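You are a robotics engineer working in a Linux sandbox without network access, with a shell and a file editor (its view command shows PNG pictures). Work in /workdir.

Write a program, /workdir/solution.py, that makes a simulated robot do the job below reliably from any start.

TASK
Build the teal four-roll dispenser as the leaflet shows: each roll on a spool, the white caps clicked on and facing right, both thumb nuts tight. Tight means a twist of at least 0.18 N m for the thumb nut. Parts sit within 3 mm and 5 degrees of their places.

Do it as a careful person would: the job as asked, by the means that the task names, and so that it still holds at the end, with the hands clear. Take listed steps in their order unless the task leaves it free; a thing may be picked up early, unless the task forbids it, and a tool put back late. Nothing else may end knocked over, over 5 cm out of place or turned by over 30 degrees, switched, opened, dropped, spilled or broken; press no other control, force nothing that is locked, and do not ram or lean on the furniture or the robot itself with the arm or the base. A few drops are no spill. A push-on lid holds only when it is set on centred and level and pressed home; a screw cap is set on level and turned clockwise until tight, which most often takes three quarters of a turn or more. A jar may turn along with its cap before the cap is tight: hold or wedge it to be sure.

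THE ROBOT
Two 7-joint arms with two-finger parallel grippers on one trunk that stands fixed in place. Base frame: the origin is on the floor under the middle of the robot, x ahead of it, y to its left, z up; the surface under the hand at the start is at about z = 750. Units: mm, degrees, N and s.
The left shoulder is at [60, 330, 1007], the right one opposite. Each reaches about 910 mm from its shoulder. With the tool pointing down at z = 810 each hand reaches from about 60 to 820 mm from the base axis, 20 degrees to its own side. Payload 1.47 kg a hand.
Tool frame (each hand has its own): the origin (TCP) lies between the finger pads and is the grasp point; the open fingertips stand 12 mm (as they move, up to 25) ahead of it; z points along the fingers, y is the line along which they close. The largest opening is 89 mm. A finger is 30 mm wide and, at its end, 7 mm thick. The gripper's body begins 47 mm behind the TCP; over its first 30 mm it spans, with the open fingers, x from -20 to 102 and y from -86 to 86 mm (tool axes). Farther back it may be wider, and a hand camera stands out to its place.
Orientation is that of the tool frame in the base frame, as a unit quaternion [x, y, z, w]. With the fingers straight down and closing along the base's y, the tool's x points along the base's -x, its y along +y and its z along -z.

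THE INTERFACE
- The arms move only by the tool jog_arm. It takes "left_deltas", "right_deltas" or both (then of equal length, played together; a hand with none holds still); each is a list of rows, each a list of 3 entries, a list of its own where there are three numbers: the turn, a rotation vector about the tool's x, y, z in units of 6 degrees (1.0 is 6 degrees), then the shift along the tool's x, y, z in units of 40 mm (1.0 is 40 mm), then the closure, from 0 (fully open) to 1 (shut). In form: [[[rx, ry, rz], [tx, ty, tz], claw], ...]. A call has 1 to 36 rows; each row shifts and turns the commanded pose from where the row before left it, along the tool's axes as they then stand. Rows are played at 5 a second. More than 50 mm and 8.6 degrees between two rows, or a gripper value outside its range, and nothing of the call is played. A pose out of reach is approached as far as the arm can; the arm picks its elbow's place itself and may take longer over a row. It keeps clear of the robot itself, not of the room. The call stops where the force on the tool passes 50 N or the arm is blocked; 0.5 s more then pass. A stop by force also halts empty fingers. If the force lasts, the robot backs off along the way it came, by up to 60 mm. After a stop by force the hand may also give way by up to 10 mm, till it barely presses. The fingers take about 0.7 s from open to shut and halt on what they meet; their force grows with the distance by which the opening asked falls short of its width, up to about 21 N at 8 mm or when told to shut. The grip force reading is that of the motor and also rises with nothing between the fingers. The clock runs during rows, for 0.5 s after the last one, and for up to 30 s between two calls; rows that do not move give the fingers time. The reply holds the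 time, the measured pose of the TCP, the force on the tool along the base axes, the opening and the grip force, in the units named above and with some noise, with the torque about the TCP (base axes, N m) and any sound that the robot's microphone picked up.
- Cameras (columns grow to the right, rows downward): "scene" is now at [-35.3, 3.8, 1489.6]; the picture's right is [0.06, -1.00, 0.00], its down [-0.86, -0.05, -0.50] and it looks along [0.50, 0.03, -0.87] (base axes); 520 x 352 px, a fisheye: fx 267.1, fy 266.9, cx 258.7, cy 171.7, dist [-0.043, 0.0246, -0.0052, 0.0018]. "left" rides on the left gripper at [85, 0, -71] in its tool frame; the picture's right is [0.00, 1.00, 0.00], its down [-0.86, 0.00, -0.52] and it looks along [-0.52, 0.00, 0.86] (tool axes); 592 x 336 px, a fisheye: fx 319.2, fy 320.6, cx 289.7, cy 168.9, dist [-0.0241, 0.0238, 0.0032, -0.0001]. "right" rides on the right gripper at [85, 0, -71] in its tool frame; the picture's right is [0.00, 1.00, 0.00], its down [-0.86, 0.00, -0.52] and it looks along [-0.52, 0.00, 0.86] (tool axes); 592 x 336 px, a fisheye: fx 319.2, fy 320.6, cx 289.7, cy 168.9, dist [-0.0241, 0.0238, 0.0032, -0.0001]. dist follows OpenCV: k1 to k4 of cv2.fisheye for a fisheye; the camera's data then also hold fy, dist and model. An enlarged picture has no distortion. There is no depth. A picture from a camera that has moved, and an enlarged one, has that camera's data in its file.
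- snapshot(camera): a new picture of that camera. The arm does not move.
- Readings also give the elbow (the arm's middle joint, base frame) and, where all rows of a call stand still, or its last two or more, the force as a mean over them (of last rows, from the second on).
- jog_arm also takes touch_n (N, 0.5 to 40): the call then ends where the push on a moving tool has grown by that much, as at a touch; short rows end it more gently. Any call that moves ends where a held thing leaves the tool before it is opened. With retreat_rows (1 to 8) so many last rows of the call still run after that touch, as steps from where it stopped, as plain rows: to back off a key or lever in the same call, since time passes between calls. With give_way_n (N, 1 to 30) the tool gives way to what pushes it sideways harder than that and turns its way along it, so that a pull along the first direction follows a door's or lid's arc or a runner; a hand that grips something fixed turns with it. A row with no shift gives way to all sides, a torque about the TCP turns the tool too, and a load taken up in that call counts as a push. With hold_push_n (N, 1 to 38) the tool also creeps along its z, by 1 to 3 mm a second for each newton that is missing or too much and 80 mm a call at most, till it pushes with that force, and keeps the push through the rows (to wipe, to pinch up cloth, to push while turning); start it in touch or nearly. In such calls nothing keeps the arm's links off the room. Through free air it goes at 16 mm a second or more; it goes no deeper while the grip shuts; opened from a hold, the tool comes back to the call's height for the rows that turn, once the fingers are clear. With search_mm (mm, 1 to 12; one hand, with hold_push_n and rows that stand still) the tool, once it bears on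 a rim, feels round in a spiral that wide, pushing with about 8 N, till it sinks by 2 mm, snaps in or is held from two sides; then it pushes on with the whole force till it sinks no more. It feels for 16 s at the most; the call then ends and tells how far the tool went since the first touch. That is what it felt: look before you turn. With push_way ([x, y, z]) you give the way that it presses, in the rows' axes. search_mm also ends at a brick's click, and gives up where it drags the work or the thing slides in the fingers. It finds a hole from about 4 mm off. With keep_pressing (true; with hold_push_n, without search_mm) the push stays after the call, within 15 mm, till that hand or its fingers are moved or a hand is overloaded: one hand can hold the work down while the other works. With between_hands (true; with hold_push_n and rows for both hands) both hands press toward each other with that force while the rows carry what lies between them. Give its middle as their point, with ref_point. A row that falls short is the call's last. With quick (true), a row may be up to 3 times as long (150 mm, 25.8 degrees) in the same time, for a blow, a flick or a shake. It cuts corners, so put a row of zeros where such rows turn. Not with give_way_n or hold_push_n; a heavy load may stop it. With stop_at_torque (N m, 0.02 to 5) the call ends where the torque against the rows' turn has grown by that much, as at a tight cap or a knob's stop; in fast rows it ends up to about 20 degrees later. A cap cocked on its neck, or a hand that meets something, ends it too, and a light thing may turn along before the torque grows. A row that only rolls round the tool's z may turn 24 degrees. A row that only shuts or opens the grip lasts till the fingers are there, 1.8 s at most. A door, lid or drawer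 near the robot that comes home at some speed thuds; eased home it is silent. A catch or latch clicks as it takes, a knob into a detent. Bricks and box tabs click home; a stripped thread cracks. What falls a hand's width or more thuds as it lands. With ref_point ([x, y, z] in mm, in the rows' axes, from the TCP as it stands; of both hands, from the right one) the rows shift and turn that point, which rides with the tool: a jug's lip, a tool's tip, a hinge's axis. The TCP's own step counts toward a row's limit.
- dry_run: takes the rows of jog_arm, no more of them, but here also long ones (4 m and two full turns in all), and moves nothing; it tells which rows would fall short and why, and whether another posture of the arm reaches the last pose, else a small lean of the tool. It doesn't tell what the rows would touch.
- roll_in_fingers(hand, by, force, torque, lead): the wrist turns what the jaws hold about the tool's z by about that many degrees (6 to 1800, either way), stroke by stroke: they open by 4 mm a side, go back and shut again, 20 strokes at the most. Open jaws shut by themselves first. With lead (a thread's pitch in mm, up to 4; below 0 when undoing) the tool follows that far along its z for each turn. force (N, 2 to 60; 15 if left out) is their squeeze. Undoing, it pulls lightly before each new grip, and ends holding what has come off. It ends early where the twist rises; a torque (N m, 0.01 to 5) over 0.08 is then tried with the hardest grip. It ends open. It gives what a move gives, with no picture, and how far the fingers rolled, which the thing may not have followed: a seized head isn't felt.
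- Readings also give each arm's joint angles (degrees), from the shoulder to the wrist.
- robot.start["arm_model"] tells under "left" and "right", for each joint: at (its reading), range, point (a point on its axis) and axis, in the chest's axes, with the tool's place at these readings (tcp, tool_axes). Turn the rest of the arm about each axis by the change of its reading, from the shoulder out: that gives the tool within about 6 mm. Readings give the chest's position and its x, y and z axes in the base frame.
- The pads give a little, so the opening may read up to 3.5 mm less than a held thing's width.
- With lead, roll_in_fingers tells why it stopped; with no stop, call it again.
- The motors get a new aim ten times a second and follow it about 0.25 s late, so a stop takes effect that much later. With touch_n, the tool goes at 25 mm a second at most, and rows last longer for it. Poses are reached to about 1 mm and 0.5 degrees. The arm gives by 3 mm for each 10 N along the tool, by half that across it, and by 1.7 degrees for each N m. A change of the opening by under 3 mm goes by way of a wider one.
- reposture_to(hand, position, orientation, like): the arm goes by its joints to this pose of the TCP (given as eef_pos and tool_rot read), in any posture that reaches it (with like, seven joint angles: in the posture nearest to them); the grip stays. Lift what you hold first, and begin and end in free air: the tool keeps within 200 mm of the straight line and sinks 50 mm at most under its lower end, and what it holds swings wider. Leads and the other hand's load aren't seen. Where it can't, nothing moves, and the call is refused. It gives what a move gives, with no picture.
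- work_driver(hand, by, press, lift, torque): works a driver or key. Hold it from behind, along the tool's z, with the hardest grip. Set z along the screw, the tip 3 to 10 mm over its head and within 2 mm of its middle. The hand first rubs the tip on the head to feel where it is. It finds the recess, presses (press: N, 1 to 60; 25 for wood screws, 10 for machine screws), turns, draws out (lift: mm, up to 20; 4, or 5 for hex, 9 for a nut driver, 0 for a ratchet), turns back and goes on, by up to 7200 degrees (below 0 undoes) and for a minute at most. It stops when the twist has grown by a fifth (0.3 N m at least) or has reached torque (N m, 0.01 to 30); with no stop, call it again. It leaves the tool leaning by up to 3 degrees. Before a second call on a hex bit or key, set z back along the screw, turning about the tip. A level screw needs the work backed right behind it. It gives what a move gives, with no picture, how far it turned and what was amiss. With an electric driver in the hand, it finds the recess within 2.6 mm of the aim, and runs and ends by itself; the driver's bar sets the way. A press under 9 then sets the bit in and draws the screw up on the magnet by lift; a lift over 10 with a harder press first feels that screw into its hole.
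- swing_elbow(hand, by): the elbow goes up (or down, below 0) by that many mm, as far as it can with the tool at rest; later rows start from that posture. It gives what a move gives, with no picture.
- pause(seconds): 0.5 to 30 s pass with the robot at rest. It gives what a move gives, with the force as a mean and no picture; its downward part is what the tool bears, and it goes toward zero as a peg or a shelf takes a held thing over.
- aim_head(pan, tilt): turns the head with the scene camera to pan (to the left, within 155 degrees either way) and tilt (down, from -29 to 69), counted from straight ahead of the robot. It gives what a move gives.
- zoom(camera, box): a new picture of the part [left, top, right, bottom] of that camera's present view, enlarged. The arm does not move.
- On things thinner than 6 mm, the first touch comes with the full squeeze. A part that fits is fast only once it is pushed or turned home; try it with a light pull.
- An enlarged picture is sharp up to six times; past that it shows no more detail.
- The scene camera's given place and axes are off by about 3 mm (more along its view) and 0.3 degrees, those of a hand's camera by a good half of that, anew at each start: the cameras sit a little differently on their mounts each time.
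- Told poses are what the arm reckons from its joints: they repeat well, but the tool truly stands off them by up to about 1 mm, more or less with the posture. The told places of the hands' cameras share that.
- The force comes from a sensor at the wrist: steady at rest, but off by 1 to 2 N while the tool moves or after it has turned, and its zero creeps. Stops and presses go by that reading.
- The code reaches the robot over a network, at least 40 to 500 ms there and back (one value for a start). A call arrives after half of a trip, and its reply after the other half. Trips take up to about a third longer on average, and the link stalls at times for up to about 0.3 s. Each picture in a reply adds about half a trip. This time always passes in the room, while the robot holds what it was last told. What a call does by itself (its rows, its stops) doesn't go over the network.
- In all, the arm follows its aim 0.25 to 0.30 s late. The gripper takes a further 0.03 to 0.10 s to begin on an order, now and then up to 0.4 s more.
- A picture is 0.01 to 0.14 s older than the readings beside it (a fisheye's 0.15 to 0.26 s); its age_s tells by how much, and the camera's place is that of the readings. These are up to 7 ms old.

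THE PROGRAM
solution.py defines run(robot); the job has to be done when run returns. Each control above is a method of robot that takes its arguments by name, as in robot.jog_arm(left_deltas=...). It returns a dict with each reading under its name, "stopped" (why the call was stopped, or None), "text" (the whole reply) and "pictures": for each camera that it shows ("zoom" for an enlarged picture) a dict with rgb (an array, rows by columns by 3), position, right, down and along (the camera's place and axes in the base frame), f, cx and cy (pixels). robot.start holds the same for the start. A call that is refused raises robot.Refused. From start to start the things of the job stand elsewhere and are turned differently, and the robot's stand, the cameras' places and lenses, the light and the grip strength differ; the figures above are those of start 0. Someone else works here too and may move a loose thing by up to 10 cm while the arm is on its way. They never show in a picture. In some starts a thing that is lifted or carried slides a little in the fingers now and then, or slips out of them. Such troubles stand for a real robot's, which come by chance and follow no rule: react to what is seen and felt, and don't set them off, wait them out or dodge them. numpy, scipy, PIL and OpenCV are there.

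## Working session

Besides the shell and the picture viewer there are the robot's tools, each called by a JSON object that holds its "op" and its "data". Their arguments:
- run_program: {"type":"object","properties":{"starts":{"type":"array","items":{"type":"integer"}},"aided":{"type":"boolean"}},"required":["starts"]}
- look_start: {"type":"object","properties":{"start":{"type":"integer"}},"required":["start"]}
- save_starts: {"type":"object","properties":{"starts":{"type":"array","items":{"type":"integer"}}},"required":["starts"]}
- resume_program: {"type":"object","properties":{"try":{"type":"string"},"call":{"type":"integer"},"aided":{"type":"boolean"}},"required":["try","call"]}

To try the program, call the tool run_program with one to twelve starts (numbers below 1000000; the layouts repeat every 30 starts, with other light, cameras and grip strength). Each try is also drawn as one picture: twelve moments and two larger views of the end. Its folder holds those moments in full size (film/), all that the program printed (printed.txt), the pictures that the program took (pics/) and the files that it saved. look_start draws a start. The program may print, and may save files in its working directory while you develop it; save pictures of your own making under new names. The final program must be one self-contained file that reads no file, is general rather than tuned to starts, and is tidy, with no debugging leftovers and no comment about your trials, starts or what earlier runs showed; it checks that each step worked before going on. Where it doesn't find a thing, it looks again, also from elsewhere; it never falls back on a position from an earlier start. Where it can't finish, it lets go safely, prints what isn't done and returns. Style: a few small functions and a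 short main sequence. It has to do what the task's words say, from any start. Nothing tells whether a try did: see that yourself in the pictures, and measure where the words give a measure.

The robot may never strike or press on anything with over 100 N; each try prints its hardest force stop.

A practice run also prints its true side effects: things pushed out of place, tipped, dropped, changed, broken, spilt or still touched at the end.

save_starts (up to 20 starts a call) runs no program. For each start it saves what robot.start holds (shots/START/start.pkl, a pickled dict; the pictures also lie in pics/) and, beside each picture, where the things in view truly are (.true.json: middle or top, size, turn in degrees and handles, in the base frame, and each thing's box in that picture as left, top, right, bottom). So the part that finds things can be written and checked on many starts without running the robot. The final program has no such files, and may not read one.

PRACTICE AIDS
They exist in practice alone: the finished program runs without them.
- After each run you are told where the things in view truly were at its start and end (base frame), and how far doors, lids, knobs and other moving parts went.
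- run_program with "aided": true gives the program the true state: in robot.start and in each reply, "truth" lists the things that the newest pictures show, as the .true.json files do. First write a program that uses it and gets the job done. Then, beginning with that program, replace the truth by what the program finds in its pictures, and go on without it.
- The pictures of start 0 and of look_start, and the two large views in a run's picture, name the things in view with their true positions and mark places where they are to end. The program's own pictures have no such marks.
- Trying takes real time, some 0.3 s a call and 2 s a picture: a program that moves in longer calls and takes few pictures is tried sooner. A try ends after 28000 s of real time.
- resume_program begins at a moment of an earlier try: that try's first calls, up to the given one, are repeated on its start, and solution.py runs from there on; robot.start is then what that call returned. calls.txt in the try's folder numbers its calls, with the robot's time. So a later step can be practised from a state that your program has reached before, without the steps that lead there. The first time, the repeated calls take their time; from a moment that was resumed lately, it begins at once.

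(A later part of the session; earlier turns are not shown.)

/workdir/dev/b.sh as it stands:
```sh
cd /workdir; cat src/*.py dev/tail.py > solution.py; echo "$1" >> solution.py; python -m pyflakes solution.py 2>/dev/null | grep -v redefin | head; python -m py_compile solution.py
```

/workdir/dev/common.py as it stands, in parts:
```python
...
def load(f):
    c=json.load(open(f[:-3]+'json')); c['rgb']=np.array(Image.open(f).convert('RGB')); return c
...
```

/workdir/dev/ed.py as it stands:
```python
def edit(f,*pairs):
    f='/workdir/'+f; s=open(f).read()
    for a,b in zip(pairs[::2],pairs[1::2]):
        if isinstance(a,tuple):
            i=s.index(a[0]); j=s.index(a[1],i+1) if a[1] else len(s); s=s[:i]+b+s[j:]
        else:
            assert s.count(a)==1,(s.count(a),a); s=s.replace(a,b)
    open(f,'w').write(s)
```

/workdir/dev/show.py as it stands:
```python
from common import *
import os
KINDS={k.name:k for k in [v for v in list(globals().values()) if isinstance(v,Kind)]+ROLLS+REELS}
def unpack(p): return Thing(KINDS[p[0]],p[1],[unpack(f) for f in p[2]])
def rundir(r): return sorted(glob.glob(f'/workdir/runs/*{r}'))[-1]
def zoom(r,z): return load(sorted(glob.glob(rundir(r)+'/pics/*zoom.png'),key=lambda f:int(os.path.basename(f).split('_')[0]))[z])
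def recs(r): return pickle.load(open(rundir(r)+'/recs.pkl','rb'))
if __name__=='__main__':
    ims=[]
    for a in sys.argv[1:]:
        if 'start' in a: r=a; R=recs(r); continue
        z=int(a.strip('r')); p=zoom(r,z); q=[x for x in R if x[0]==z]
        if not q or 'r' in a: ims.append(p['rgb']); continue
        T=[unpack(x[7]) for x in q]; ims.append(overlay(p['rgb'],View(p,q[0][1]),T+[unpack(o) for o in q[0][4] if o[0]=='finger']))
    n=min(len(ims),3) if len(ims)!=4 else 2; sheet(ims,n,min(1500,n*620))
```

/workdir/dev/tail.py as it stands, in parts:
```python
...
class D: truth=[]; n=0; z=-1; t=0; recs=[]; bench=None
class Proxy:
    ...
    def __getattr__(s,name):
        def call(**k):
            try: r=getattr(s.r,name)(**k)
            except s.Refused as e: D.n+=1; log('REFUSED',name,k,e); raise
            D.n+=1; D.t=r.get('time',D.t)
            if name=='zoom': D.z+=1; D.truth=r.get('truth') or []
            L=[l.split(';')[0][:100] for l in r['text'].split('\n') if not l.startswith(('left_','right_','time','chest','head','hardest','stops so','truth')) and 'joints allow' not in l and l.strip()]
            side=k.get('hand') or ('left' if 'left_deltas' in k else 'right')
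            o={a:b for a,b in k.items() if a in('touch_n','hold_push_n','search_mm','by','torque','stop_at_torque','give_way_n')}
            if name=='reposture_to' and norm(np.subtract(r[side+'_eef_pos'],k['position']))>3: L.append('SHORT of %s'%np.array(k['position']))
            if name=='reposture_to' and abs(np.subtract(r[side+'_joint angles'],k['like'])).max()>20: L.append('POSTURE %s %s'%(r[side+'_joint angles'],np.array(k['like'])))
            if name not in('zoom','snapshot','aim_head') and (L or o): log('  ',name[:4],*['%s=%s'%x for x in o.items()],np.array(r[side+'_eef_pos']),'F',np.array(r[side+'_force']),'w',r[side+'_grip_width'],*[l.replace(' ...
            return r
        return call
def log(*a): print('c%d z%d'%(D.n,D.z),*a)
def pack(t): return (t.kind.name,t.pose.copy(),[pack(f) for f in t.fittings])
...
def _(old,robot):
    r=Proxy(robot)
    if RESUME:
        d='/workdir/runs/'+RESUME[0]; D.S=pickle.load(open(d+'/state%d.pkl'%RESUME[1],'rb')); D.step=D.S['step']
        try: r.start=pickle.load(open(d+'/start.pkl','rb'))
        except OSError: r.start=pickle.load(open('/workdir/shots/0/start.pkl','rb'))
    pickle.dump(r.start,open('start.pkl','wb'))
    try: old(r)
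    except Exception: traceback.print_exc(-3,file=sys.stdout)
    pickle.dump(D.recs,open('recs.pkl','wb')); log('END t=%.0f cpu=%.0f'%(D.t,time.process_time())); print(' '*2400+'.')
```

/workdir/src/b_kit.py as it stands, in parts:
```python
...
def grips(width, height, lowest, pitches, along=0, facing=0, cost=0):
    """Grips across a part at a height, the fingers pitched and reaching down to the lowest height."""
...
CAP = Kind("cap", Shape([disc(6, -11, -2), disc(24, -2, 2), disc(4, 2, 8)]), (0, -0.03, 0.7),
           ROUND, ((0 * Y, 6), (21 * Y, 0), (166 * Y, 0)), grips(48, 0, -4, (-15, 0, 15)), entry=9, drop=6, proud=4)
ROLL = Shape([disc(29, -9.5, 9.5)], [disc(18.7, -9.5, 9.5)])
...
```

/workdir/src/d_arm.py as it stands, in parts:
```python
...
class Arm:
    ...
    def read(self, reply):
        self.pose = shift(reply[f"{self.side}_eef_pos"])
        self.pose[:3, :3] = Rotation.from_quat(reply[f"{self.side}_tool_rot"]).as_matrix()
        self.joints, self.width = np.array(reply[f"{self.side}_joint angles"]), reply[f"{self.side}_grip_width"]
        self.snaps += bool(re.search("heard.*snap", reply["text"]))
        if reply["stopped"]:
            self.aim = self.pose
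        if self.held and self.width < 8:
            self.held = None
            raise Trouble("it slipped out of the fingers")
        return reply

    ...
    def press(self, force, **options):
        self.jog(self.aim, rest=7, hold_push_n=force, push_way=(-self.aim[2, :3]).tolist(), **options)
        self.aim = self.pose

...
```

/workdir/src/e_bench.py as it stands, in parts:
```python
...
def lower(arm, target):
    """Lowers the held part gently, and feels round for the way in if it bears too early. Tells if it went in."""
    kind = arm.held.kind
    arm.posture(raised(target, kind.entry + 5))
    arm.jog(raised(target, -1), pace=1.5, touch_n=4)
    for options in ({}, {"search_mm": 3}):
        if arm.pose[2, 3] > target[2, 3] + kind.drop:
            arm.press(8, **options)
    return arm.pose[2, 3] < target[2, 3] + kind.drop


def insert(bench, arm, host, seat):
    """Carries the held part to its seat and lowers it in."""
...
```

```bash
cd /workdir && cut -c1-200 runs/027_start0/printed.txt | grep -v "touch_n=8.* w [0-9.]*$"
```

```text
c1 z-1 STEP rack_spools spool t=244 cpu=1
c6 z0   plan 11.7 left spool [494.  168.4 792.8] z [ 0.  -0.2 -1. ] cam [ 1.  0. -0.]
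c12 z1   see spool 0.85/0.85 [498.4 165.5 771. ] t17.3 moved [ 4.5  0.3 -4.9] ERR [ 1.4 -1.   0.9] t18
c12 z1   plan 12.4 left spool [498.5 170.7 787.4] z [-0.  -0.3 -1. ] cam [ 1.   0.2 -0.1]
c19 z2   see spool 0.77 [500.1 132.  810.7] t1.7 moved [-0.7  0.1 -0.4] ERR [ 1.1 -1.2  0.4] t2
c19 z2   see spool rack 0.75 [536.1 132.1 750. ] t0.0 moved [ 0.8 -2.   0.1] 
c19 z2   target [501.8 131.5 793.9]
c21 z2    jog_ touch_n=4 [502.1 132.  799. ] F [ 0.   0.3 -0.1] w 35.3 row 7: the force on the tool changed by as much as was asked
c22 z2    jog_ hold_push_n=8 [502.5 131.7 798.5] F [-1.9  1.6  6.8] w 34.9
c23 z2    jog_ hold_push_n=8 search_mm=3 [500.4 132.6 793.2] F [0.4 0.6 0.5] w 34.6 the left tool went since the first touch: [-2.2, 0.7, -5.3] row 8: it sank and bears again, or is held from two side
c27 z3   see spool rack 0.11/0.50 [536.1 132.1 750. ] t0.0 moved [0. 0. 0.] 
c27 z3   see spool 0.83 [500.8 131.5 775.9] t0.1 moved [-0.2 -0.4 -0.1] ERR [ 1.8 -0.5 -0.4] t0
c27 z3 STEP load_spool orange roll t=283 cpu=6
c31 z4   plan 37.7 left orange reel [577.8 136.  791.7] z [-0.7 -0.2 -0.7] cam [ 0.7  0.2 -0.7]
c31 z4   plan 34.0 left orange reel [644.8 140.7 791.6] z [-0.3 -0.6 -0.7] cam [ 0.3  0.6 -0.7]
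c31 z4   plan 36.8 left orange reel [437.  129.7 791.6] z [-0.6  0.4 -0.7] cam [ 0.6 -0.4 -0.7]
c31 z4   plan 38.2 left orange reel [507.  135.  791.7] z [-0.6 -0.3 -0.7] cam [ 0.6  0.3 -0.7]
c31 z4   plan 18.8 left orange roll [714.6 -31.6 777.3] z [ 0.3 -0.  -1. ] cam [ 1.  -0.1  0.3]
c38 z5   see orange roll 0.92/0.92 [708.7 -34.2 759.9] t0.5 moved [-2.3 -2.8  0.7] ERR [ 0.7 -1.2  0.9] t0
c38 z5   plan 17.4 left orange roll [712.5 -34.1 778. ] z [ 0.3  0.  -1. ] cam [1.  0.  0.3]
c48 z6   see orange roll 0.90 [641.3 132.7 810.4] t0.5 moved [-0.3 -0.  -0.2] ERR [ 0.3 -1.3  0.4] t1
c48 z6   see spool 0.58 [640.7 131.9 775.8] t0.1 moved [-0.8 -2.7  0.1] ERR [ 0.7 -1.  -0.5] t0
c48 z6   target [644.9 131.1 794.2]
c50 z6    jog_ touch_n=4 [645.3 130.9 813.6] F [-0.1  0.   0.3] w 58.0 row 8: the force on the tool changed by as much as was asked
c51 z6    jog_ hold_push_n=8 [646.6 131.1 812.7] F [-1.5  0.9  7.7] w 58.0
c52 z6    jog_ hold_push_n=8 search_mm=3 [647.3 131.4 804.6] F [-0.3  0.6  0.8] w 58.0 the left tool went since the first touch: [1.0, 0.3, -8.3] row 8: it sank and bears again, or is held from two si
c56 z7   see orange roll 0.88 [640.7 130.8 811.6] t16.5 moved [-0.2  0.   1.2] ERR [ 0.7 -1.2  0.6] t16
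c56 z7   see spool 0.71 [640.5 131.5 775.8] t0.1 moved [-0.1 -0.4  0. ] ERR [ 0.6 -0.5 -0.5] t0
c56 z7   target [640.1 132.2 793.6]
c59 z8   see orange roll 0.84 [640.8 130.3 810.1] t0.3 moved [-0.   0.  -0.1] ERR [ 0.8 -0.7  0.1] t0
c59 z8   see spool 0.75 [640.5 131.4 775.9] t0.1 moved [-0.  -0.1  0. ] ERR [ 0.5 -0.6 -0.4] t0
c59 z8   target [640.  132.1 793.7]
c61 z8    jog_ touch_n=4 [640.6 132.1 813.4] F [-0.3  0.1  0.3] w 58.0 row 6: the force on the tool changed by as much as was asked
c62 z8    jog_ hold_push_n=8 [641.1 132.5 812.6] F [-1.4  1.   7.3] w 58.0
c63 z8    jog_ hold_push_n=8 search_mm=3 [641.5 133.3 794.5] F [-1.   0.2  0.8] w 58.0 the left tool went since the first touch: [0.2, 0.5, -18.4] row 8: it sank and bears again, or is held from two s
c67 z9   see spool 0.92/0.50 [641.1 131.1 776. ] t0.1 moved [ 0.6 -0.3  0.1] ERR [ 0.1 -0.9 -0.3] t0
c67 z9   see orange roll 0.96 [642.  130.7 776.1] t0.6 moved [ 1.5 -0.8  0.7] ERR [ 1.  -1.3  1.1] t0
c67 z9 STEP close_spool cap t=348 cpu=13
c71 z10   plan 15.5 left cap [ 295.5 -160.4  786.1] z [ 0.1 -0.  -1. ] cam [-0.3 -1.   0. ]
c79 z11   see cap 0.85/0.84 [ 298.3 -163.6  762.7] t24.6 moved [-0.  -2.4 -4.8] ERR [-0.1 -1.6  0.3] t26
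c79 z11   plan 20.8 left cap [ 287.3 -164.7  782.1] z [ 0.2 -0.2 -1. ] cam [-0.8 -0.5 -0.1]
c83 z12   see cap 0.85/0.82 [ 298.  -162.   762.2] t26.2 moved [-0.3  1.6 -0.5] ERR [-0.3  0.  -0.2] t26
c83 z12   plan inf
cap: there is no way to grip it
c91 z13   plan 15.5 left cap [324.2 -27.3 785.9] z [ 0. -0. -1.] cam [ 0. -1.  0.]
c98 z14   see cap 0.80/0.80 [322.8 -28.1 766.9] t0.5 moved [-1.9 -0.7 -0.1] ERR [-0.2 -1.1  0.4] t0
c98 z14   plan 14.1 left cap [322.7 -28.3 785.8] z [ 0.  0. -1.] cam [-0. -1. -0.]
c109 z15   see cap 0.78 [639.8 130.7 822.5] t0.6 moved [-1.7  0.7 -0.2] ERR [ 0.8 -0.3 -0. ] t1
c109 z15   see spool 0.83 [642.3 131.  776. ] t0.1 moved [ 1.2 -0.1  0. ] ERR [ 1.3 -1.  -0.3] t0
c109 z15   target [643.9 130.7 807.7]
c111 z15    jog_ touch_n=4 [644.3 130.4 815.9] F [0.1 0.1 0.6] w 47.9 row 8: the force on the tool changed by as much as was asked
c112 z15    jog_ hold_push_n=8 [645.4 130.1 815.7] F [-1.5  0.7  8.2] w 47.9
c113 z15    jog_ hold_push_n=8 search_mm=3 [641.8 134.5 808.4] F [ 0.3 -0.6  1.4] w 47.9 the left tool went since the first touch: [-3.6, 4.6, -7.4] row 8: it sank and bears again, or is held from two
c117 z16   see spool 0.70/0.50 [642.5 133.2 776.1] t0.1 moved [0.1 2.2 0.1] ERR [ 1.5 -0.8 -0.2] t0
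c117 z16   see cap 0.87 [641.6 132.8 788.9] t0.8 moved [-0.7  1.9  1.4] ERR [ 0.6 -1.2  0.4] t0
c121 z16    jog_ hold_push_n=20 [642.6 132.  814.5] F [-8.4  3.  19.9] w 14.8 heard: snap
c124 z17   see spool 0.70/0.50 [642.  133.2 776. ] t0.1 moved [-0.4  0.  -0.1] ERR [ 2.  -0.8 -0.3] t0
c124 z17   see cap 0.83 [641.3 132.5 787.8] t0.5 moved [-0.3 -0.3 -1. ] ERR [ 1.3 -1.5  0.3] t0
c124 z17 STEP install orange reel t=439 cpu=24
c128 z18   plan 33.2 left orange reel [646.6 138.5 791.9] z [-0.5 -0.5 -0.7] cam [ 0.5  0.5 -0.7]
c134 z19   see orange reel 0.71/0.55 [642.7 135.  775.7] t0.4 moved [0.6 1.8 0.1] ERR [1.7 1.  0.7] t0
c134 z19   plan 32.3 left orange reel [646.2 140.9 792. ] z [-0.4 -0.6 -0.7] cam [ 0.4  0.6 -0.7]
c145 z20   see orange reel 0.66 [ 599.6 -108.8  846.7] t89.3 moved [ 0.7  0.2 -1.9] ERR [ 0.6 -0.8 -0.3] t90
c145 z20   see base 0.72 [ 533.4 -109.1  750.7] t0.1 moved [-0.3  0.5  1.3] 
c145 z20   target [ 581.  -107.5  815.5]
c147 z20    jog_ touch_n=4 [ 581.4 -107.   847.5] F [-0.3  0.2  0.7] w 57.2 row 7: the force on the tool changed by as much as was asked
c148 z20    jog_ hold_push_n=8 [ 581.9 -107.5  847.5] F [-1.   1.5  6.5] w 57.2
c149 z20    jog_ hold_push_n=8 search_mm=3 [ 579.3 -107.7  814.3] F [0.2 1.  1. ] w 57.2 the left tool went since the first touch: [-2.8, -0.1, -32.8] row 8: it sank and bears again, or is held from t
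c153 z21   see base 0.68/0.50 [ 533.4 -109.   750.5] t0.2 moved [-0.   0.  -0.2] 
c153 z21   see orange reel 0.76 [ 598.6 -108.3  806.8] t90.3 moved [ 0.6 -1.3 -0.2] ERR [ 0.6 -0.3  1.8] t90
c153 z21 STEP rack_spools spool t=490 cpu=29
c158 z22 STEP load_spool green roll t=498 cpu=30
c159 z23   plan 34.0 left green reel [577.1 137.7 791.6] z [-0.6 -0.4 -0.7] cam [ 0.6  0.3 -0.7]
c159 z23   plan 36.8 left green reel [437.  129.7 791.6] z [-0.6  0.4 -0.7] cam [ 0.6 -0.4 -0.7]
c159 z23   plan 37.7 left green reel [507.  135.  791.7] z [-0.6 -0.3 -0.7] cam [ 0.6  0.3 -0.7]
c159 z23   plan 12.4 left green roll [295.4 155.6 777.2] z [-0.2  0.2 -1. ] cam [ 0.7 -0.6 -0.3]
c165 z24   see green roll 0.89/0.79 [298.4 152.6 759.3] t0.2 moved [ 0.2 -0.7  0.3] ERR [ 0.4 -1.4  0.3] t0
c165 z24   plan 11.4 left green roll [295.9 155.2 777.4] z [-0.2  0.2 -1. ] cam [ 0.7 -0.7 -0.3]
c176 z25   see green roll 0.81 [570.6 133.1 810.4] t0.8 moved [-1.6  0.   0.2] ERR [ 1.6 -0.9 -0.6] t1
c176 z25   see spool 0.79 [571.4 132.5 775.7] t0.6 moved [ 0.3 -1.7 -0.1] ERR [ 1.5 -0.6 -0.6] t0
c176 z25   target [569.4 132.6 793.6]
c178 z25    jog_ touch_n=4 [569.7 131.7 813.2] F [0.  0.1 0. ] w 57.6 row 7: the force on the tool changed by as much as was asked
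c179 z25    jog_ hold_push_n=8 [570.8 132.  812.8] F [-0.7 -0.4  7.4] w 57.2
c180 z25    jog_ hold_push_n=8 search_mm=3 [567.7 133.  792.4] F [0.2 0.3 1.6] w 57.2 the left tool went since the first touch: [-3.3, 1.1, -20.0] row 8: it sank and bears again, or is held from two s
c184 z26   see spool 0.84/0.50 [570.9 131.5 776. ] t0.5 moved [-0.6 -0.9  0.3] ERR [ 1.9 -0.5 -0.3] t0
c184 z26   see green roll 0.91 [570.5 131.  775.4] t0.2 moved [-0.9 -1.5  0.2] ERR [ 1.5 -1.   0.4] t0
c184 z26 STEP close_spool cap t=542 cpu=35
c188 z27   plan 15.5 left cap [324.   42.6 785.9] z [ 0. -0. -1.] cam [-0.3 -1.  -0. ]
c195 z28   see cap 0.82/0.82 [322.4  41.9 766.7] t0.8 moved [-1.9 -0.7 -0.2] ERR [-0.6 -1.1  0.2] t0
c195 z28   plan 15.2 left cap [322.4  41.6 785.6] z [ 0.  0. -1.] cam [-0.2 -1.  -0. ]
c205 z29   see cap 0.65 [570.3 132.1 822.6] t1.7 moved [-0.6  1.6  0.1] ERR [ 0.3 -0.9  0.1] t2
c205 z29   see spool 0.84 [569.4 130.7 776.1] t0.5 moved [-1.4 -0.9  0. ] ERR [ 0.4 -1.4 -0.2] t0
c205 z29   target [569.1 129.5 806.8]
c208 z30   see cap 0.69 [569.4 129.4 822.2] t0.4 moved [-0.  0. -0.] ERR [-0.6 -0.6 -0.3] t1
c208 z30   see spool 0.83 [569.  130.6 776.1] t0.5 moved [-0.4 -0.1 -0. ] ERR [ 0.  -1.5 -0.2] t0
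c208 z30   target [568.4 129.5 806.7]
c211 z31   see cap 0.73 [568.6 129.3 822.1] t0.4 moved [ 0. -0. -0.] ERR [-0.4 -0.7 -0.4] t1
c211 z31   see spool 0.81 [568.6 130.7 776. ] t0.5 moved [-0.4  0.2 -0.1] ERR [-0.3 -1.3 -0.3] t0
c211 z31   target [568.  129.7 806.7]
c213 z31    jog_ touch_n=4 [568.3 129.5 815.1] F [0.1 0.1 0.8] w 47.9 row 7: the force on the tool changed by as much as was asked
c214 z31    jog_ hold_push_n=8 [569.8 128.7 814.8] F [-1.   0.4  7.7] w 47.9
c215 z31    jog_ hold_push_n=8 search_mm=3 [569.1 133.7 808.5] F [-0.2 -0.8  0.7] w 47.9 the left tool went since the first touch: [-0.8, 5.1, -6.4] row 8: it sank and bears again, or is held from two
c219 z32   see spool 0.85/0.50 [568.6 132.6 775.9] t0.5 moved [-0.1  1.9 -0.1] ERR [-0.4 -1.5 -0.4] t0
c219 z32   see cap 0.85 [568.8 133.2 788.1] t1.2 moved [0.2 2.3 0.7] ERR [-0.2 -0.8 -0.4] t0
c223 z32    jog_ hold_push_n=20 [571.  132.1 814.4] F [-6.2  1.9 19.6] w 14.4 heard: snap
c226 z33   see spool 0.64/0.50 [569.6 132.2 775.9] t0.5 moved [ 1.  -0.4  0. ] ERR [-0.4 -0.9 -0.4] t0
c226 z33   see cap 0.79 [569.9 132.3 787.5] t0.8 moved [ 1.1 -0.8 -0.6] ERR [-0.1 -0.6 -0. ] t0
c226 z33 STEP install green reel t=602 cpu=41
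c230 z34   plan 33.7 left green reel [576.1 134.8 791.7] z [-0.7 -0.3 -0.7] cam [ 0.7  0.2 -0.7]
c236 z35   see green reel 0.78/0.71 [571.5 133.3 775. ] t0.3 moved [ 2.   1.1 -0.4] ERR [ 1.5  0.3 -0. ] t0
c236 z35   plan 32.6 left green reel [577.8 136.5 791.3] z [-0.6 -0.3 -0.7] cam [ 0.6  0.3 -0.7]
c247 z36   see green reel 0.65 [ 555.8 -109.8  848. ] t91.1 moved [ 0.3  0.2 -1.2] ERR [ 1.8 -0.8  0. ] t90
c247 z36   see base 0.62 [ 533.4 -109.3  750.8] t0.2 moved [ 0.  -0.3  0.3] 
c247 z36   target [ 538.6 -109.1  816.2]
c249 z36    jog_ touch_n=4 [ 538.2 -109.   816.1] F [ 0.   0.  -0.5] w 57.2
c253 z37   see base 0.61/0.50 [ 533.4 -109.4  751. ] t0.2 moved [ 0.1 -0.1  0.2] 
c253 z37   see green reel 0.73 [ 554.7 -109.5  806.5] t90.4 moved [-0.3 -0.8 -0.8] ERR [ 0.7 -1.5  1.5] t90
c257 z37 END t=653 cpu=47
                                                                                                                                                                                                        
```

```bash
cd /workdir && python dev/show.py 027_start0 3 15 19 20 37 37r
```

```text
(no output)
```

View /workdir/pics/m.png

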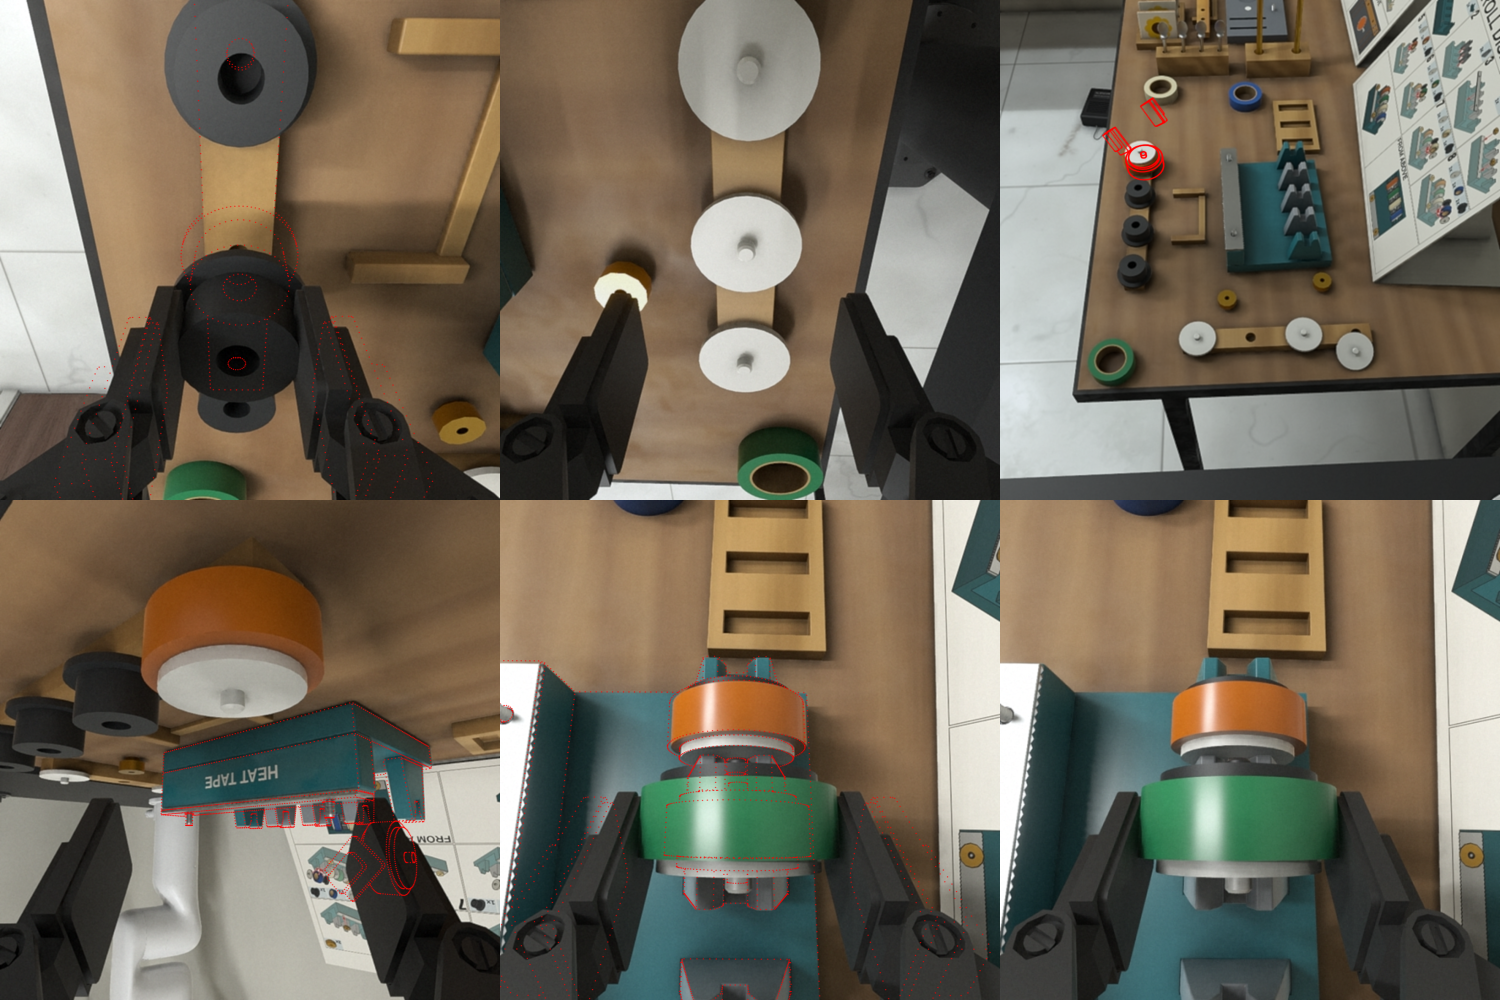

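```bash
cd /workdir && python - <<'E'
import sys; sys.path.insert(0,'dev')
from ed import edit
edit('dev/show.py',"load(sorted(glob.glob(rundir(r)+'/pics/*zoom.png'),key","load(sorted([f for f in glob.glob(rundir(r)+'/pics/*zoom.png') if '/000_' not in f],key")
edit('src/b_kit.py',"grips(48, 0, -4, (-15, 0, 15)), entry=9","\n           grips(48, 0, -4, (-15, 0, 15)) + grips(8, 5, 2.8, (0,), cost=10), entry=9")
edit('src/d_arm.py',"self.width < 8","self.width < 3")
edit('src/e_bench.py',"arm.press(8, **options)","arm.press(5, **options)")
edit('dev/tail.py',"; print(' '*2400+'.')","; print('\\n'*2400+'.')")
E
cat > dev/l.sh <<'E'
# short log of the runs whose folder matches
cd /workdir; for d in runs/$1*; do echo "== $d"; grep -v '^$' $d/printed.txt | grep -E "SEEK|REFUSED|^[a-zA-Z ]+[a-z]:|END|Error|File|POSTURE|left the tool|thud|blocked|passed|overload|plan inf" | cut -c1-${2:-190}; done
E
sh dev/b.sh "SKIP=('thumb nut',)"
```

```text
(no output)
```

{"op": "run_program", "data": {"starts": [9,2,28,14], "aided": true}}

```text
start 9: the program ran to its end; ended at 708 s after 413 calls; force stops 0; side effects: none; picture: runs/028_start9/film.png
truly, at the start (base frame, mm): reel support middle [762.0, -222.0, 785.0], turned 180.0 degrees; reel support middle [720.0, -222.0, 785.0], turned 180.0 degrees; reel support middle [678.0, -222.0, 785.0], turned 180.0 degrees; tape spool middle [640.0, 33.0, 771.0], turned 180.0 degrees; orange tape roll middle [677.0, -82.0, 759.0], turned -178.0 degrees; tape spool middle [570.0, 33.0, 771.0], turned -180.0 degrees; green tape roll middle [299.0, 88.0, 759.0], turned -130.0 degrees; tape spool middle [484.0, 77.0, 765.0], turned -163.0 degrees; cream tape roll middle [793.0, 9.0, 759.0], turned 180.0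 degrees; tape spool middle [392.0, 40.0, 765.0], turned -91.0 degrees; blue tape roll middle [782.0, -82.0, 759.0], turned -122.0 degrees; tear plate middle [535.0, -39.0, 764.0], turned 180.0 degrees; spool cap middle [323.0, -57.0, 765.0], turned -180.0 degrees; spool cap middle [323.0, -127.0, 765.0], turned 180.0 degrees; spool cap middle [323.0, -197.0, 765.0], turned 180.0 degrees; spool cap middle [300.0, -266.0, 761.0], turned 114.0 degrees
truly, at the end (base frame, mm): reel support middle [535.0, -209.0, 787.0], turned -180.0 degrees; reel support middle [578.0, -209.0, 787.0], turned 180.0 degrees; reel support middle [492.0, -209.0, 787.0], turned -179.0 degrees; tape spool middle [646.0, -235.0, 775.0], turned 172.0 degrees; orange tape roll middle [599.0, -202.0, 798.0], turned 90.0 degrees; tape spool middle [570.0, 33.0, 771.0], turned -180.0 degrees; green tape roll middle [299.0, 88.0, 759.0], turned -130.0 degrees; tape spool middle [501.0, 33.0, 771.0], turned 127.0 degrees; cream tape roll middle [793.0, 9.0, 759.0], turned 180.0 degrees; tape spool middle [430.0, 33.0, 771.0], turned -54.0 degrees; blue tape roll middle [782.0, -82.0, 759.0], turned -122.0 degrees; tear plate middle [534.0, -109.0, 807.0], turned 180.0 degrees; spool cap middle [323.0, -57.0, 765.0], turned -180.0 degrees; spool cap middle [588.0, -209.0, 806.0], turned -90.0 degrees; spool cap middle [323.0, -197.0, 765.0], turned 180.0 degrees; spool cap middle [300.0, -266.0, 761.0], turned 114.0 degrees
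12, in attempt
    raise Trouble("gave up")
<run_path>.Trouble: gave up
c413 z57 END t=708 cpu=98






























































































































































































































































































































































































































































































































































































































































































































































































































































































































































































































































































































































































































































































































































































































































































































































































































































































































































































































































































































































































































































































































































































































































































































































































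

































































































.

start 2: the program ran to its end; ended at 263 s after 146 calls; force stops 0; side effects: none; picture: runs/028_start2/film.png
truly, at the start (base frame, mm): reel support middle [762.0, -122.0, 785.0], turned 180.0 degrees; reel support middle [720.0, -122.0, 785.0], turned 180.0 degrees; reel support middle [678.0, -122.0, 785.0], turned 180.0 degrees; tape spool middle [640.0, 133.0, 771.0], turned 180.0 degrees; orange tape roll middle [685.0, 12.0, 759.0], turned 178.0 degrees; tape spool middle [570.0, 133.0, 771.0], turned 180.0 degrees; green tape roll middle [332.0, 145.0, 759.0], turned -6.0 degrees; tape spool middle [500.0, 133.0, 771.0], turned 180.0 degrees; cream tape roll middle [724.0, 94.0, 759.0], turned 177.0 degrees; tape spool middle [430.0, 133.0, 771.0], turned 180.0 degrees; blue tape roll middle [791.0, -12.0, 759.0], turned -29.0 degrees; tear plate middle [477.0, 73.0, 763.0], turned -175.0 degrees; spool cap middle [323.0, 43.0, 765.0], turned 180.0 degrees; spool cap middle [323.0, -27.0, 765.0], turned 180.0 degrees; spool cap middle [323.0, -97.0, 765.0], turned 180.0 degrees; spool cap middle [323.0, -167.0, 765.0], turned 180.0 degrees
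truly, at the end (base frame, mm): reel support middle [492.0, -109.0, 787.0], turned -179.0 degrees; reel support middle [578.0, -109.0, 787.0], turned -180.0 degrees; reel support middle [535.0, -110.0, 787.0], turned -180.0 degrees; tape spool middle [640.0, 133.0, 771.0], turned 180.0 degrees; orange tape roll middle [685.0, 12.0, 759.0], turned 178.0 degrees; tape spool middle [570.0, 133.0, 771.0], turned 180.0 degrees; green tape roll middle [332.0, 145.0, 759.0], turned -6.0 degrees; tape spool middle [500.0, 133.0, 771.0], turned 180.0 degrees; cream tape roll middle [724.0, 94.0, 759.0], turned 177.0 degrees; tape spool middle [430.0, 133.0, 771.0], turned 180.0 degrees; blue tape roll middle [791.0, -12.0, 759.0], turned -29.0 degrees; tear plate middle [504.0, 37.0, 764.0], turned -170.0 degrees; spool cap middle [323.0, 43.0, 765.0], turned 180.0 degrees; spool cap middle [323.0, -27.0, 765.0], turned 180.0 degrees; spool cap middle [323.0, -97.0, 765.0], turned 180.0 degrees; spool cap middle [323.0, -167.0, 765.0], turned 180.0 degrees
12, in attempt
    raise Trouble("gave up")
<run_path>.Trouble: gave up
c146 z23 END t=260 cpu=56


















































































































































































































































































































































































































































































































































































































































































































































































































































































































































































































































































































































































































































































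













































































































































































































































































































































































































































































































































































































































































































































































































































































































































































































































































































































































































.

start 28: the program ran to its end; ended at 206 s after 113 calls; force stops 0; side effects: none; picture: runs/028_start28/film.png
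truly, at the start (base frame, mm): reel support middle [762.0, -122.0, 785.0], turned 180.0 degrees; reel support middle [720.0, -122.0, 785.0], turned 180.0 degrees; reel support middle [678.0, -122.0, 785.0], turned 180.0 degrees; tape spool middle [640.0, 133.0, 771.0], turned 180.0 degrees; orange tape roll middle [702.0, -24.0, 759.0], turned -170.0 degrees; tape spool middle [570.0, 133.0, 771.0], turned -180.0 degrees; green tape roll middle [300.0, 149.0, 759.0], turned 65.0 degrees; tape spool middle [497.0, 157.0, 767.0], turned -176.0 degrees; cream tape roll middle [783.0, 114.0, 759.0], turned -147.0 degrees; tape spool middle [430.0, 133.0, 771.0], turned -180.0 degrees; blue tape roll middle [788.0, -4.0, 759.0], turned -109.0 degrees; tear plate middle [460.0, 53.0, 762.0], turned -179.0 degrees; spool cap middle [323.0, 43.0, 765.0], turned -180.0 degrees; spool cap middle [323.0, -27.0, 765.0], turned 180.0 degrees; spool cap middle [323.0, -97.0, 765.0], turned 180.0 degrees; spool cap middle [290.0, -189.0, 760.0], turned 44.0 degrees
truly, at the end (base frame, mm): reel support middle [535.0, -109.0, 787.0], turned 180.0 degrees; reel support middle [578.0, -109.0, 787.0], turned -180.0 degrees; reel support middle [678.0, -122.0, 785.0], turned 180.0 degrees; tape spool middle [640.0, 133.0, 771.0], turned 180.0 degrees; orange tape roll middle [702.0, -24.0, 759.0], turned -170.0 degrees; tape spool middle [570.0, 133.0, 771.0], turned -180.0 degrees; green tape roll middle [300.0, 149.0, 759.0], turned 65.0 degrees; tape spool middle [497.0, 157.0, 767.0], turned -176.0 degrees; cream tape roll middle [783.0, 114.0, 759.0], turned -147.0 degrees; tape spool middle [430.0, 133.0, 771.0], turned -180.0 degrees; blue tape roll middle [788.0, -4.0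, 759.0], turned -109.0 degrees; tear plate middle [460.0, 53.0, 762.0], turned -179.0 degrees; spool cap middle [323.0, 43.0, 765.0], turned -180.0 degrees; spool cap middle [323.0, -27.0, 765.0], turned 180.0 degrees; spool cap middle [323.0, -97.0, 765.0], turned 180.0 degrees; spool cap middle [290.0, -189.0, 760.0], turned 44.0 degrees
12, in attempt
    raise Trouble("gave up")
<run_path>.Trouble: gave up
c113 z20 END t=197 cpu=65







































































































































































































































































































































































































































































































































































































































































































































































































































































































































































































































































































































































































































































































































































































































































































































































































































































































































































































































































































































































































































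
























































































































































































































































































































































































































































.

start 14: the program ran to its end; ended at 948 s after 620 calls; force stops 0; side effects: none; picture: runs/028_start14/film.png
truly, at the start (base frame, mm): reel support middle [762.0, -222.0, 785.0], turned 180.0 degrees; reel support middle [720.0, -222.0, 785.0], turned 180.0 degrees; reel support middle [678.0, -222.0, 785.0], turned 180.0 degrees; tape spool middle [640.0, 33.0, 771.0], turned 180.0 degrees; orange tape roll middle [697.0, -79.0, 759.0], turned -170.0 degrees; tape spool middle [570.0, 33.0, 771.0], turned 180.0 degrees; green tape roll middle [336.0, 24.0, 759.0], turned 35.0 degrees; tape spool middle [503.0, 9.0, 767.0], turned -79.0 degrees; cream tape roll middle [790.0, 31.0, 759.0], turned 120.0 degrees; tape spool middle [426.0, 64.0, 766.0], turned -42.0 degrees; blue tape roll middle [806.0, -87.0, 759.0], turned 146.0 degrees; tear plate middle [535.0, -39.0, 764.0], turned 180.0 degrees; spool cap middle [323.0, -57.0, 765.0], turned 180.0 degrees; spool cap middle [323.0, -127.0, 765.0], turned 180.0 degrees; spool cap middle [323.0, -197.0, 765.0], turned 180.0 degrees; spool cap middle [315.0, -296.0, 761.0], turned -97.0 degrees
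truly, at the end (base frame, mm): reel support middle [535.0, -209.0, 787.0], turned 180.0 degrees; reel support middle [578.0, -209.0, 787.0], turned 180.0 degrees; reel support middle [492.0, -209.0, 787.0], turned -180.0 degrees; tape spool middle [605.0, -209.0, 806.0], turned 89.0 degrees; orange tape roll middle [600.0, -209.0, 805.0], turned 89.0 degrees; tape spool middle [562.0, -208.0, 806.0], turned 90.0 degrees; green tape roll middle [557.0, -208.0, 805.0], turned -90.0 degrees; tape spool middle [518.0, -208.0, 806.0], turned -90.0 degrees; cream tape roll middle [513.0, -208.0, 805.0], turned -90.0 degrees; tape spool middle [475.0, -208.0, 806.0], turned -90.0 degrees; blue tape roll middle [470.0, -208.0, 805.0], turned 90.0 degrees; tear plate middle [535.0, -109.0, 807.0], turned 180.0 degrees; spool cap middle [502.0, -208.0, 806.0], turned 90.0 degrees; spool cap middle [589.0, -209.0, 806.0], turned -90.0 degrees; spool cap middle [547.0, -208.0, 806.0], turned 90.0 degrees; spool cap middle [460.0, -208.0, 806.0], turned -90.0 degrees
70.3 -206.6  805.4] t91.3 moved [ 0.5 -0.4 -1.1] ERR [0.3 1.4 0.4] t90
c620 z91 END t=948 cpu=133










































































































































































































































































































































































































































































































































































































































































































































































































































































































































































































































































































































































































































































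





















































































































































































































































































































































































































































































































































































































































































































































































































































































































































































































































































































































































































.
```

```bash
cd /workdir; sh dev/l.sh 028
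```

```text
== runs/028_start14
spool: it does not sit right
c620 z91 END t=948 cpu=133
== runs/028_start2
tear plate: it slipped out of the fingers
c145 z22 SEEK tear plate [503.6  37.4 764.3] t1 ERR [-0.4  0.4  0.3] t0
c145 z22   plan inf
tear plate: there is no way to grip it
c146 z23   plan inf
tear plate: there is no way to grip it
  File "solution.py", line 1064, in <lambda>
  File "solution.py", line 1092, in _
  File "solution.py", line 1012, in attempt
c146 z23 END t=260 cpu=56
== runs/028_start28
c67 z12   plan inf
support: there is no way to grip it
c75 z13 SEEK support [ 676.8 -134.1  774.3] t109 MISSING
c111 z18 SEEK support [ 676.8 -134.1  774.3] t109 MISSING
c111 z18   plan inf
support: there is no way to grip it
c112 z19 SEEK support [ 676.8 -134.1  774.3] t109 MISSING
c112 z19   plan inf
support: there is no way to grip it
c113 z20 SEEK support [ 676.8 -134.1  774.3] t109 MISSING
c113 z20   plan inf
support: there is no way to grip it
  File "solution.py", line 1064, in <lambda>
  File "solution.py", line 1092, in _
  File "solution.py", line 1012, in attempt
c113 z20 END t=197 cpu=65
== runs/028_start9
orange reel: it does not go in
c326 z47 SEEK orange reel [638.3  31.9 775.2] t0 ERR [-1.7 -0.1  0.2] t0
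orange reel: it does not go in
c387 z54 SEEK orange reel [638.8  32.6 769.4] t3 ERR [ 0.8 -0.4 -1.6] t0
orange reel: it does not sit right
  File "solution.py", line 1064, in <lambda>
  File "solution.py", line 1092, in _
  File "solution.py", line 1012, in attempt
c413 z57 END t=708 cpu=98
```

```bash
cd /workdir && python - <<'E'
import sys; sys.path.insert(0,'dev')
from ed import edit
edit('dev/tail.py',"; print('\\n'*2400+'.')","","def log(*a): print('c%d z%d'%(D.n,D.z),*a)","""import builtins
def print(*a):
    with open('log.txt','a') as f: builtins.print(*a,file=f)
def log(*a): print('c%d z%d'%(D.n,D.z),*a)""","traceback.print_exc(-3,file=sys.stdout)","print(traceback.format_exc(-3))",
".replace(' (right hand)','') for l in L",".replace(' (right hand)','').replace('the force on the tool changed by as much as was asked','touch').replace('it sank and bears again, or is held from two sides','sank').replace('tool went since the first touch','went') for l in L")
E
for d in runs/028*; do grep -v '^$' $d/printed.txt | sed 's/the force on the tool changed by as much as was asked/touch/; s/it sank and bears again, or is held from two sides/sank/; s/tool went since the first touch/went/' > $d/log.txt; done; sed -i 's/printed.txt/log.txt/' dev/l.sh
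grep -E "^c(2[4-9]|3[0-2]|39|4[01])[0-9] " runs/028_start9/log.txt | cut -c1-170; head -3 runs/028_start9/log.txt
```

```text
c246 z37   see cap 0.70 [637.9  33.4 821.1] t1.6 moved [ 0.5 -0.4 -1.1] ERR [-1.2  1.4 -0.4] t2
c246 z37   see spool 0.85 [638.1  34.3 775.4] t0.2 moved [-0.2  0.9  0.1] ERR [-2.   1.2 -0.9] t0
c246 z37   target [637.4  34.1 807.3]
c248 z37    jog_ touch_n=4 [638.5  33.8 808.6] F [-0.7 -0.1  2.7] w 48.0
c252 z38   see spool 0.69/0.50 [637.9  33.1 775.7] t0.2 moved [-0.2 -1.2  0.2] ERR [-1.1  1.1 -0.6] t0
c252 z38   see cap 0.86 [639.1  33.1 789. ] t0.8 moved [ 1.  -1.1  2.1] ERR [0.1 1.1 0.5] t0
c255 z38    jog_ touch_n=8 [639.1  32.9 818.8] F [ 0.1 -0.3  0.2] w 14.4
c256 z38    jog_ hold_push_n=20 [640.8  32.4 814.4] F [-6.8  3.5 19.7] w 14.8 heard: snap
c259 z39   see spool 0.69/0.50 [637.6  33.6 775.9] t0.2 moved [-0.3  0.5  0.2] ERR [-1.4  0.6 -0.4] t0
c259 z39   see cap 0.80 [639.   33.8 788.1] t0.2 moved [-0.1  0.6 -0.8] ERR [0.  0.8 0.6] t0
c259 z39 STEP install orange reel t=388 cpu=73
c265 z40   plan 34.7 left orange reel [641.8  39.3 791.7] z [-0.4 -0.6 -0.7] cam [ 0.4  0.6 -0.7]
c272 z41   see orange reel 0.72/0.57 [637.7  33.  775.2] t0.7 moved [ 0.1 -0.6 -0.1] ERR [-0.3 -0.   0.2] t0
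c272 z41   plan 32.5 left orange reel [641.   39.3 791.5] z [-0.3 -0.6 -0.7] cam [ 0.3  0.6 -0.7]
c274 z41    jog_ touch_n=8 [640.4  39.6 790.9] F [-0.1  0.2  0.1] w 69.4
c283 z42   see orange reel 0.67 [ 598.8 -207.8  848.9] t90.6 moved [ 0.6 -0.   0.9] ERR [-1.2  1.2 -1.1] t90
c283 z42   see base 0.65 [ 534.1 -208.1  750.4] t0.1 moved [-1.2  0.8  0.5] 
c283 z42   target [ 581.8 -207.7  814. ]
c285 z42    jog_ touch_n=4 [ 581.7 -208.4  845.7] F [-0.3 -0.2  0.3] w 58.1 row 7: touch
c286 z42    jog_ hold_push_n=5 [ 581.8 -208.5  845.3] F [ 0.  -0.1  4.5] w 58.1
c287 z42    jog_ hold_push_n=5 search_mm=3 [ 580.4 -207.9  843.7] F [ 0.7 -1.3  4.2] w 58.1 the left went: [-1.3, 0.7, -1.5]
c291 z43   see orange reel 0.63 [ 597.7 -206.5  848. ] t85.5 moved [ 0.6 -0.1  0. ] ERR [-0.3  0.5 -1. ] t84
c291 z43   see base 0.65 [ 533.9 -208.1  750.4] t0.2 moved [-0.2  0.  -0.1] 
c291 z43   target [ 580.5 -207.8  812.6]
c294 z44   see orange reel 0.64 [ 596.8 -206.3  847.7] t89.9 moved [ 0.  0. -0.] ERR [-0.2  0.7 -1.3] t88
c294 z44   see base 0.62 [ 533.9 -208.   750.5] t0.2 moved [-0.   0.1  0.2] 
c294 z44   target [ 580.5 -207.8  812.8]
c296 z44    jog_ touch_n=4 [ 580.7 -208.6  843.8] F [-0.2  0.   0.9] w 58.1 row 7: touch
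c297 z44    jog_ hold_push_n=5 [ 580.5 -208.7  843.5] F [ 0.3 -0.3  4.3] w 58.1
c298 z44    jog_ hold_push_n=5 search_mm=3 [ 579.8 -207.4  842.4] F [ 1.1 -1.8  5.1] w 57.7 the left went: [-0.6, 1.2, -1.0]
c302 z45   see orange reel 0.67 [ 595.7 -206.5  849.1] t84.0 moved [-0.8 -0.   1. ] ERR [-1.3  0.5 -0.9] t84
c302 z45   see base 0.64 [ 534.1 -208.   750.6] t0.2 moved [ 0.2 -0.1  0. ] 
c302 z45   target [ 581.1 -207.9  810.1]
c305 z46   see orange reel 0.68 [ 596.8 -206.8  848. ] t89.7 moved [-0.  -0.   0.1] ERR [-1.2  0.2 -1. ] t90
c305 z46   see base 0.66 [ 533.7 -208.1  750.6] t0.2 moved [-0.4 -0.1  0.1] 
c305 z46   target [ 580.8 -208.   810.1]
c307 z46    jog_ touch_n=4 [ 580.5 -208.8  842.2] F [ 0.1 -0.3  0.9] w 57.7 row 6: touch
c308 z46    jog_ hold_push_n=5 [ 580.7 -208.6  841.8] F [ 0.1 -1.1  4.5] w 57.7
c309 z46    jog_ hold_push_n=5 search_mm=3 [ 581.9 -209.1  839.9] F [-0.1 -0.4  3.6] w 57.7 the left went: [1.1, -0.3, -2.0]
c318 z46    jog_ touch_n=4 [642.6  40.5 796.7] F [ 0.1 -0.1  0.7] w 57.7 row 7: touch
c326 z47 SEEK orange reel [638.3  31.9 775.2] t0 ERR [-1.7 -0.1  0.2] t0
c326 z47   plan 34.8 left orange reel [641.3  38.4 791.5] z [-0.3 -0.6 -0.7] cam [ 0.3  0.6 -0.7]
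c394 z55   see orange reel 0.42/0.35 [636.6  33.5 771.4] t0.4 moved [-2.2  0.9  2. ] ERR [-1.4  0.5  0.4] t0
c394 z55   plan 35.1 left orange reel [641.1  39.  787.6] z [-0.5 -0.6 -0.7] cam [ 0.4  0.5 -0.7]
c396 z55    jog_ touch_n=8 [641.3  38.8 787.6] F [ 0.3 -0.3  0.2] w 70.6
c405 z56   see orange reel 0.49 [ 596.6 -206.1  847.8] t89.1 moved [ 0.3 -0.2  0.1] ERR [-1.4  0.9 -0.2] t90
c405 z56   see base 0.46 [ 533.8 -207.9  750.4] t0.1 moved [-0.1  0.2  0. ] 
c405 z56   target [ 581.6 -207.8  813.5]
c407 z56    jog_ touch_n=4 [ 582.  -207.6  812.5] F [ 0.  -0.6 -0.8] w 58.1
c411 z57   see base 0.63/0.50 [ 533.6 -208.2  750.5] t0.1 moved [-0.1 -0.3  0.1] 
c411 z57   see orange reel 0.59 [ 597.6 -202.   800.2] t90.1 moved [-0.8  5.5 -6.6] ERR [-1.4  0.   2.2] t90
c413 z57 END t=708 cpu=98
c9 z0 cal [-2.3  0.3 -2.3 -0.   0.   0. ]
c12 z1 cal [-0.6  0.6 -1.1  0.  -0.   0. ]
c21 z3   see base 0.80 [ 534.2 -209.3  749.7] t0.0 moved [-4.9  5.3 -0.4] 
```

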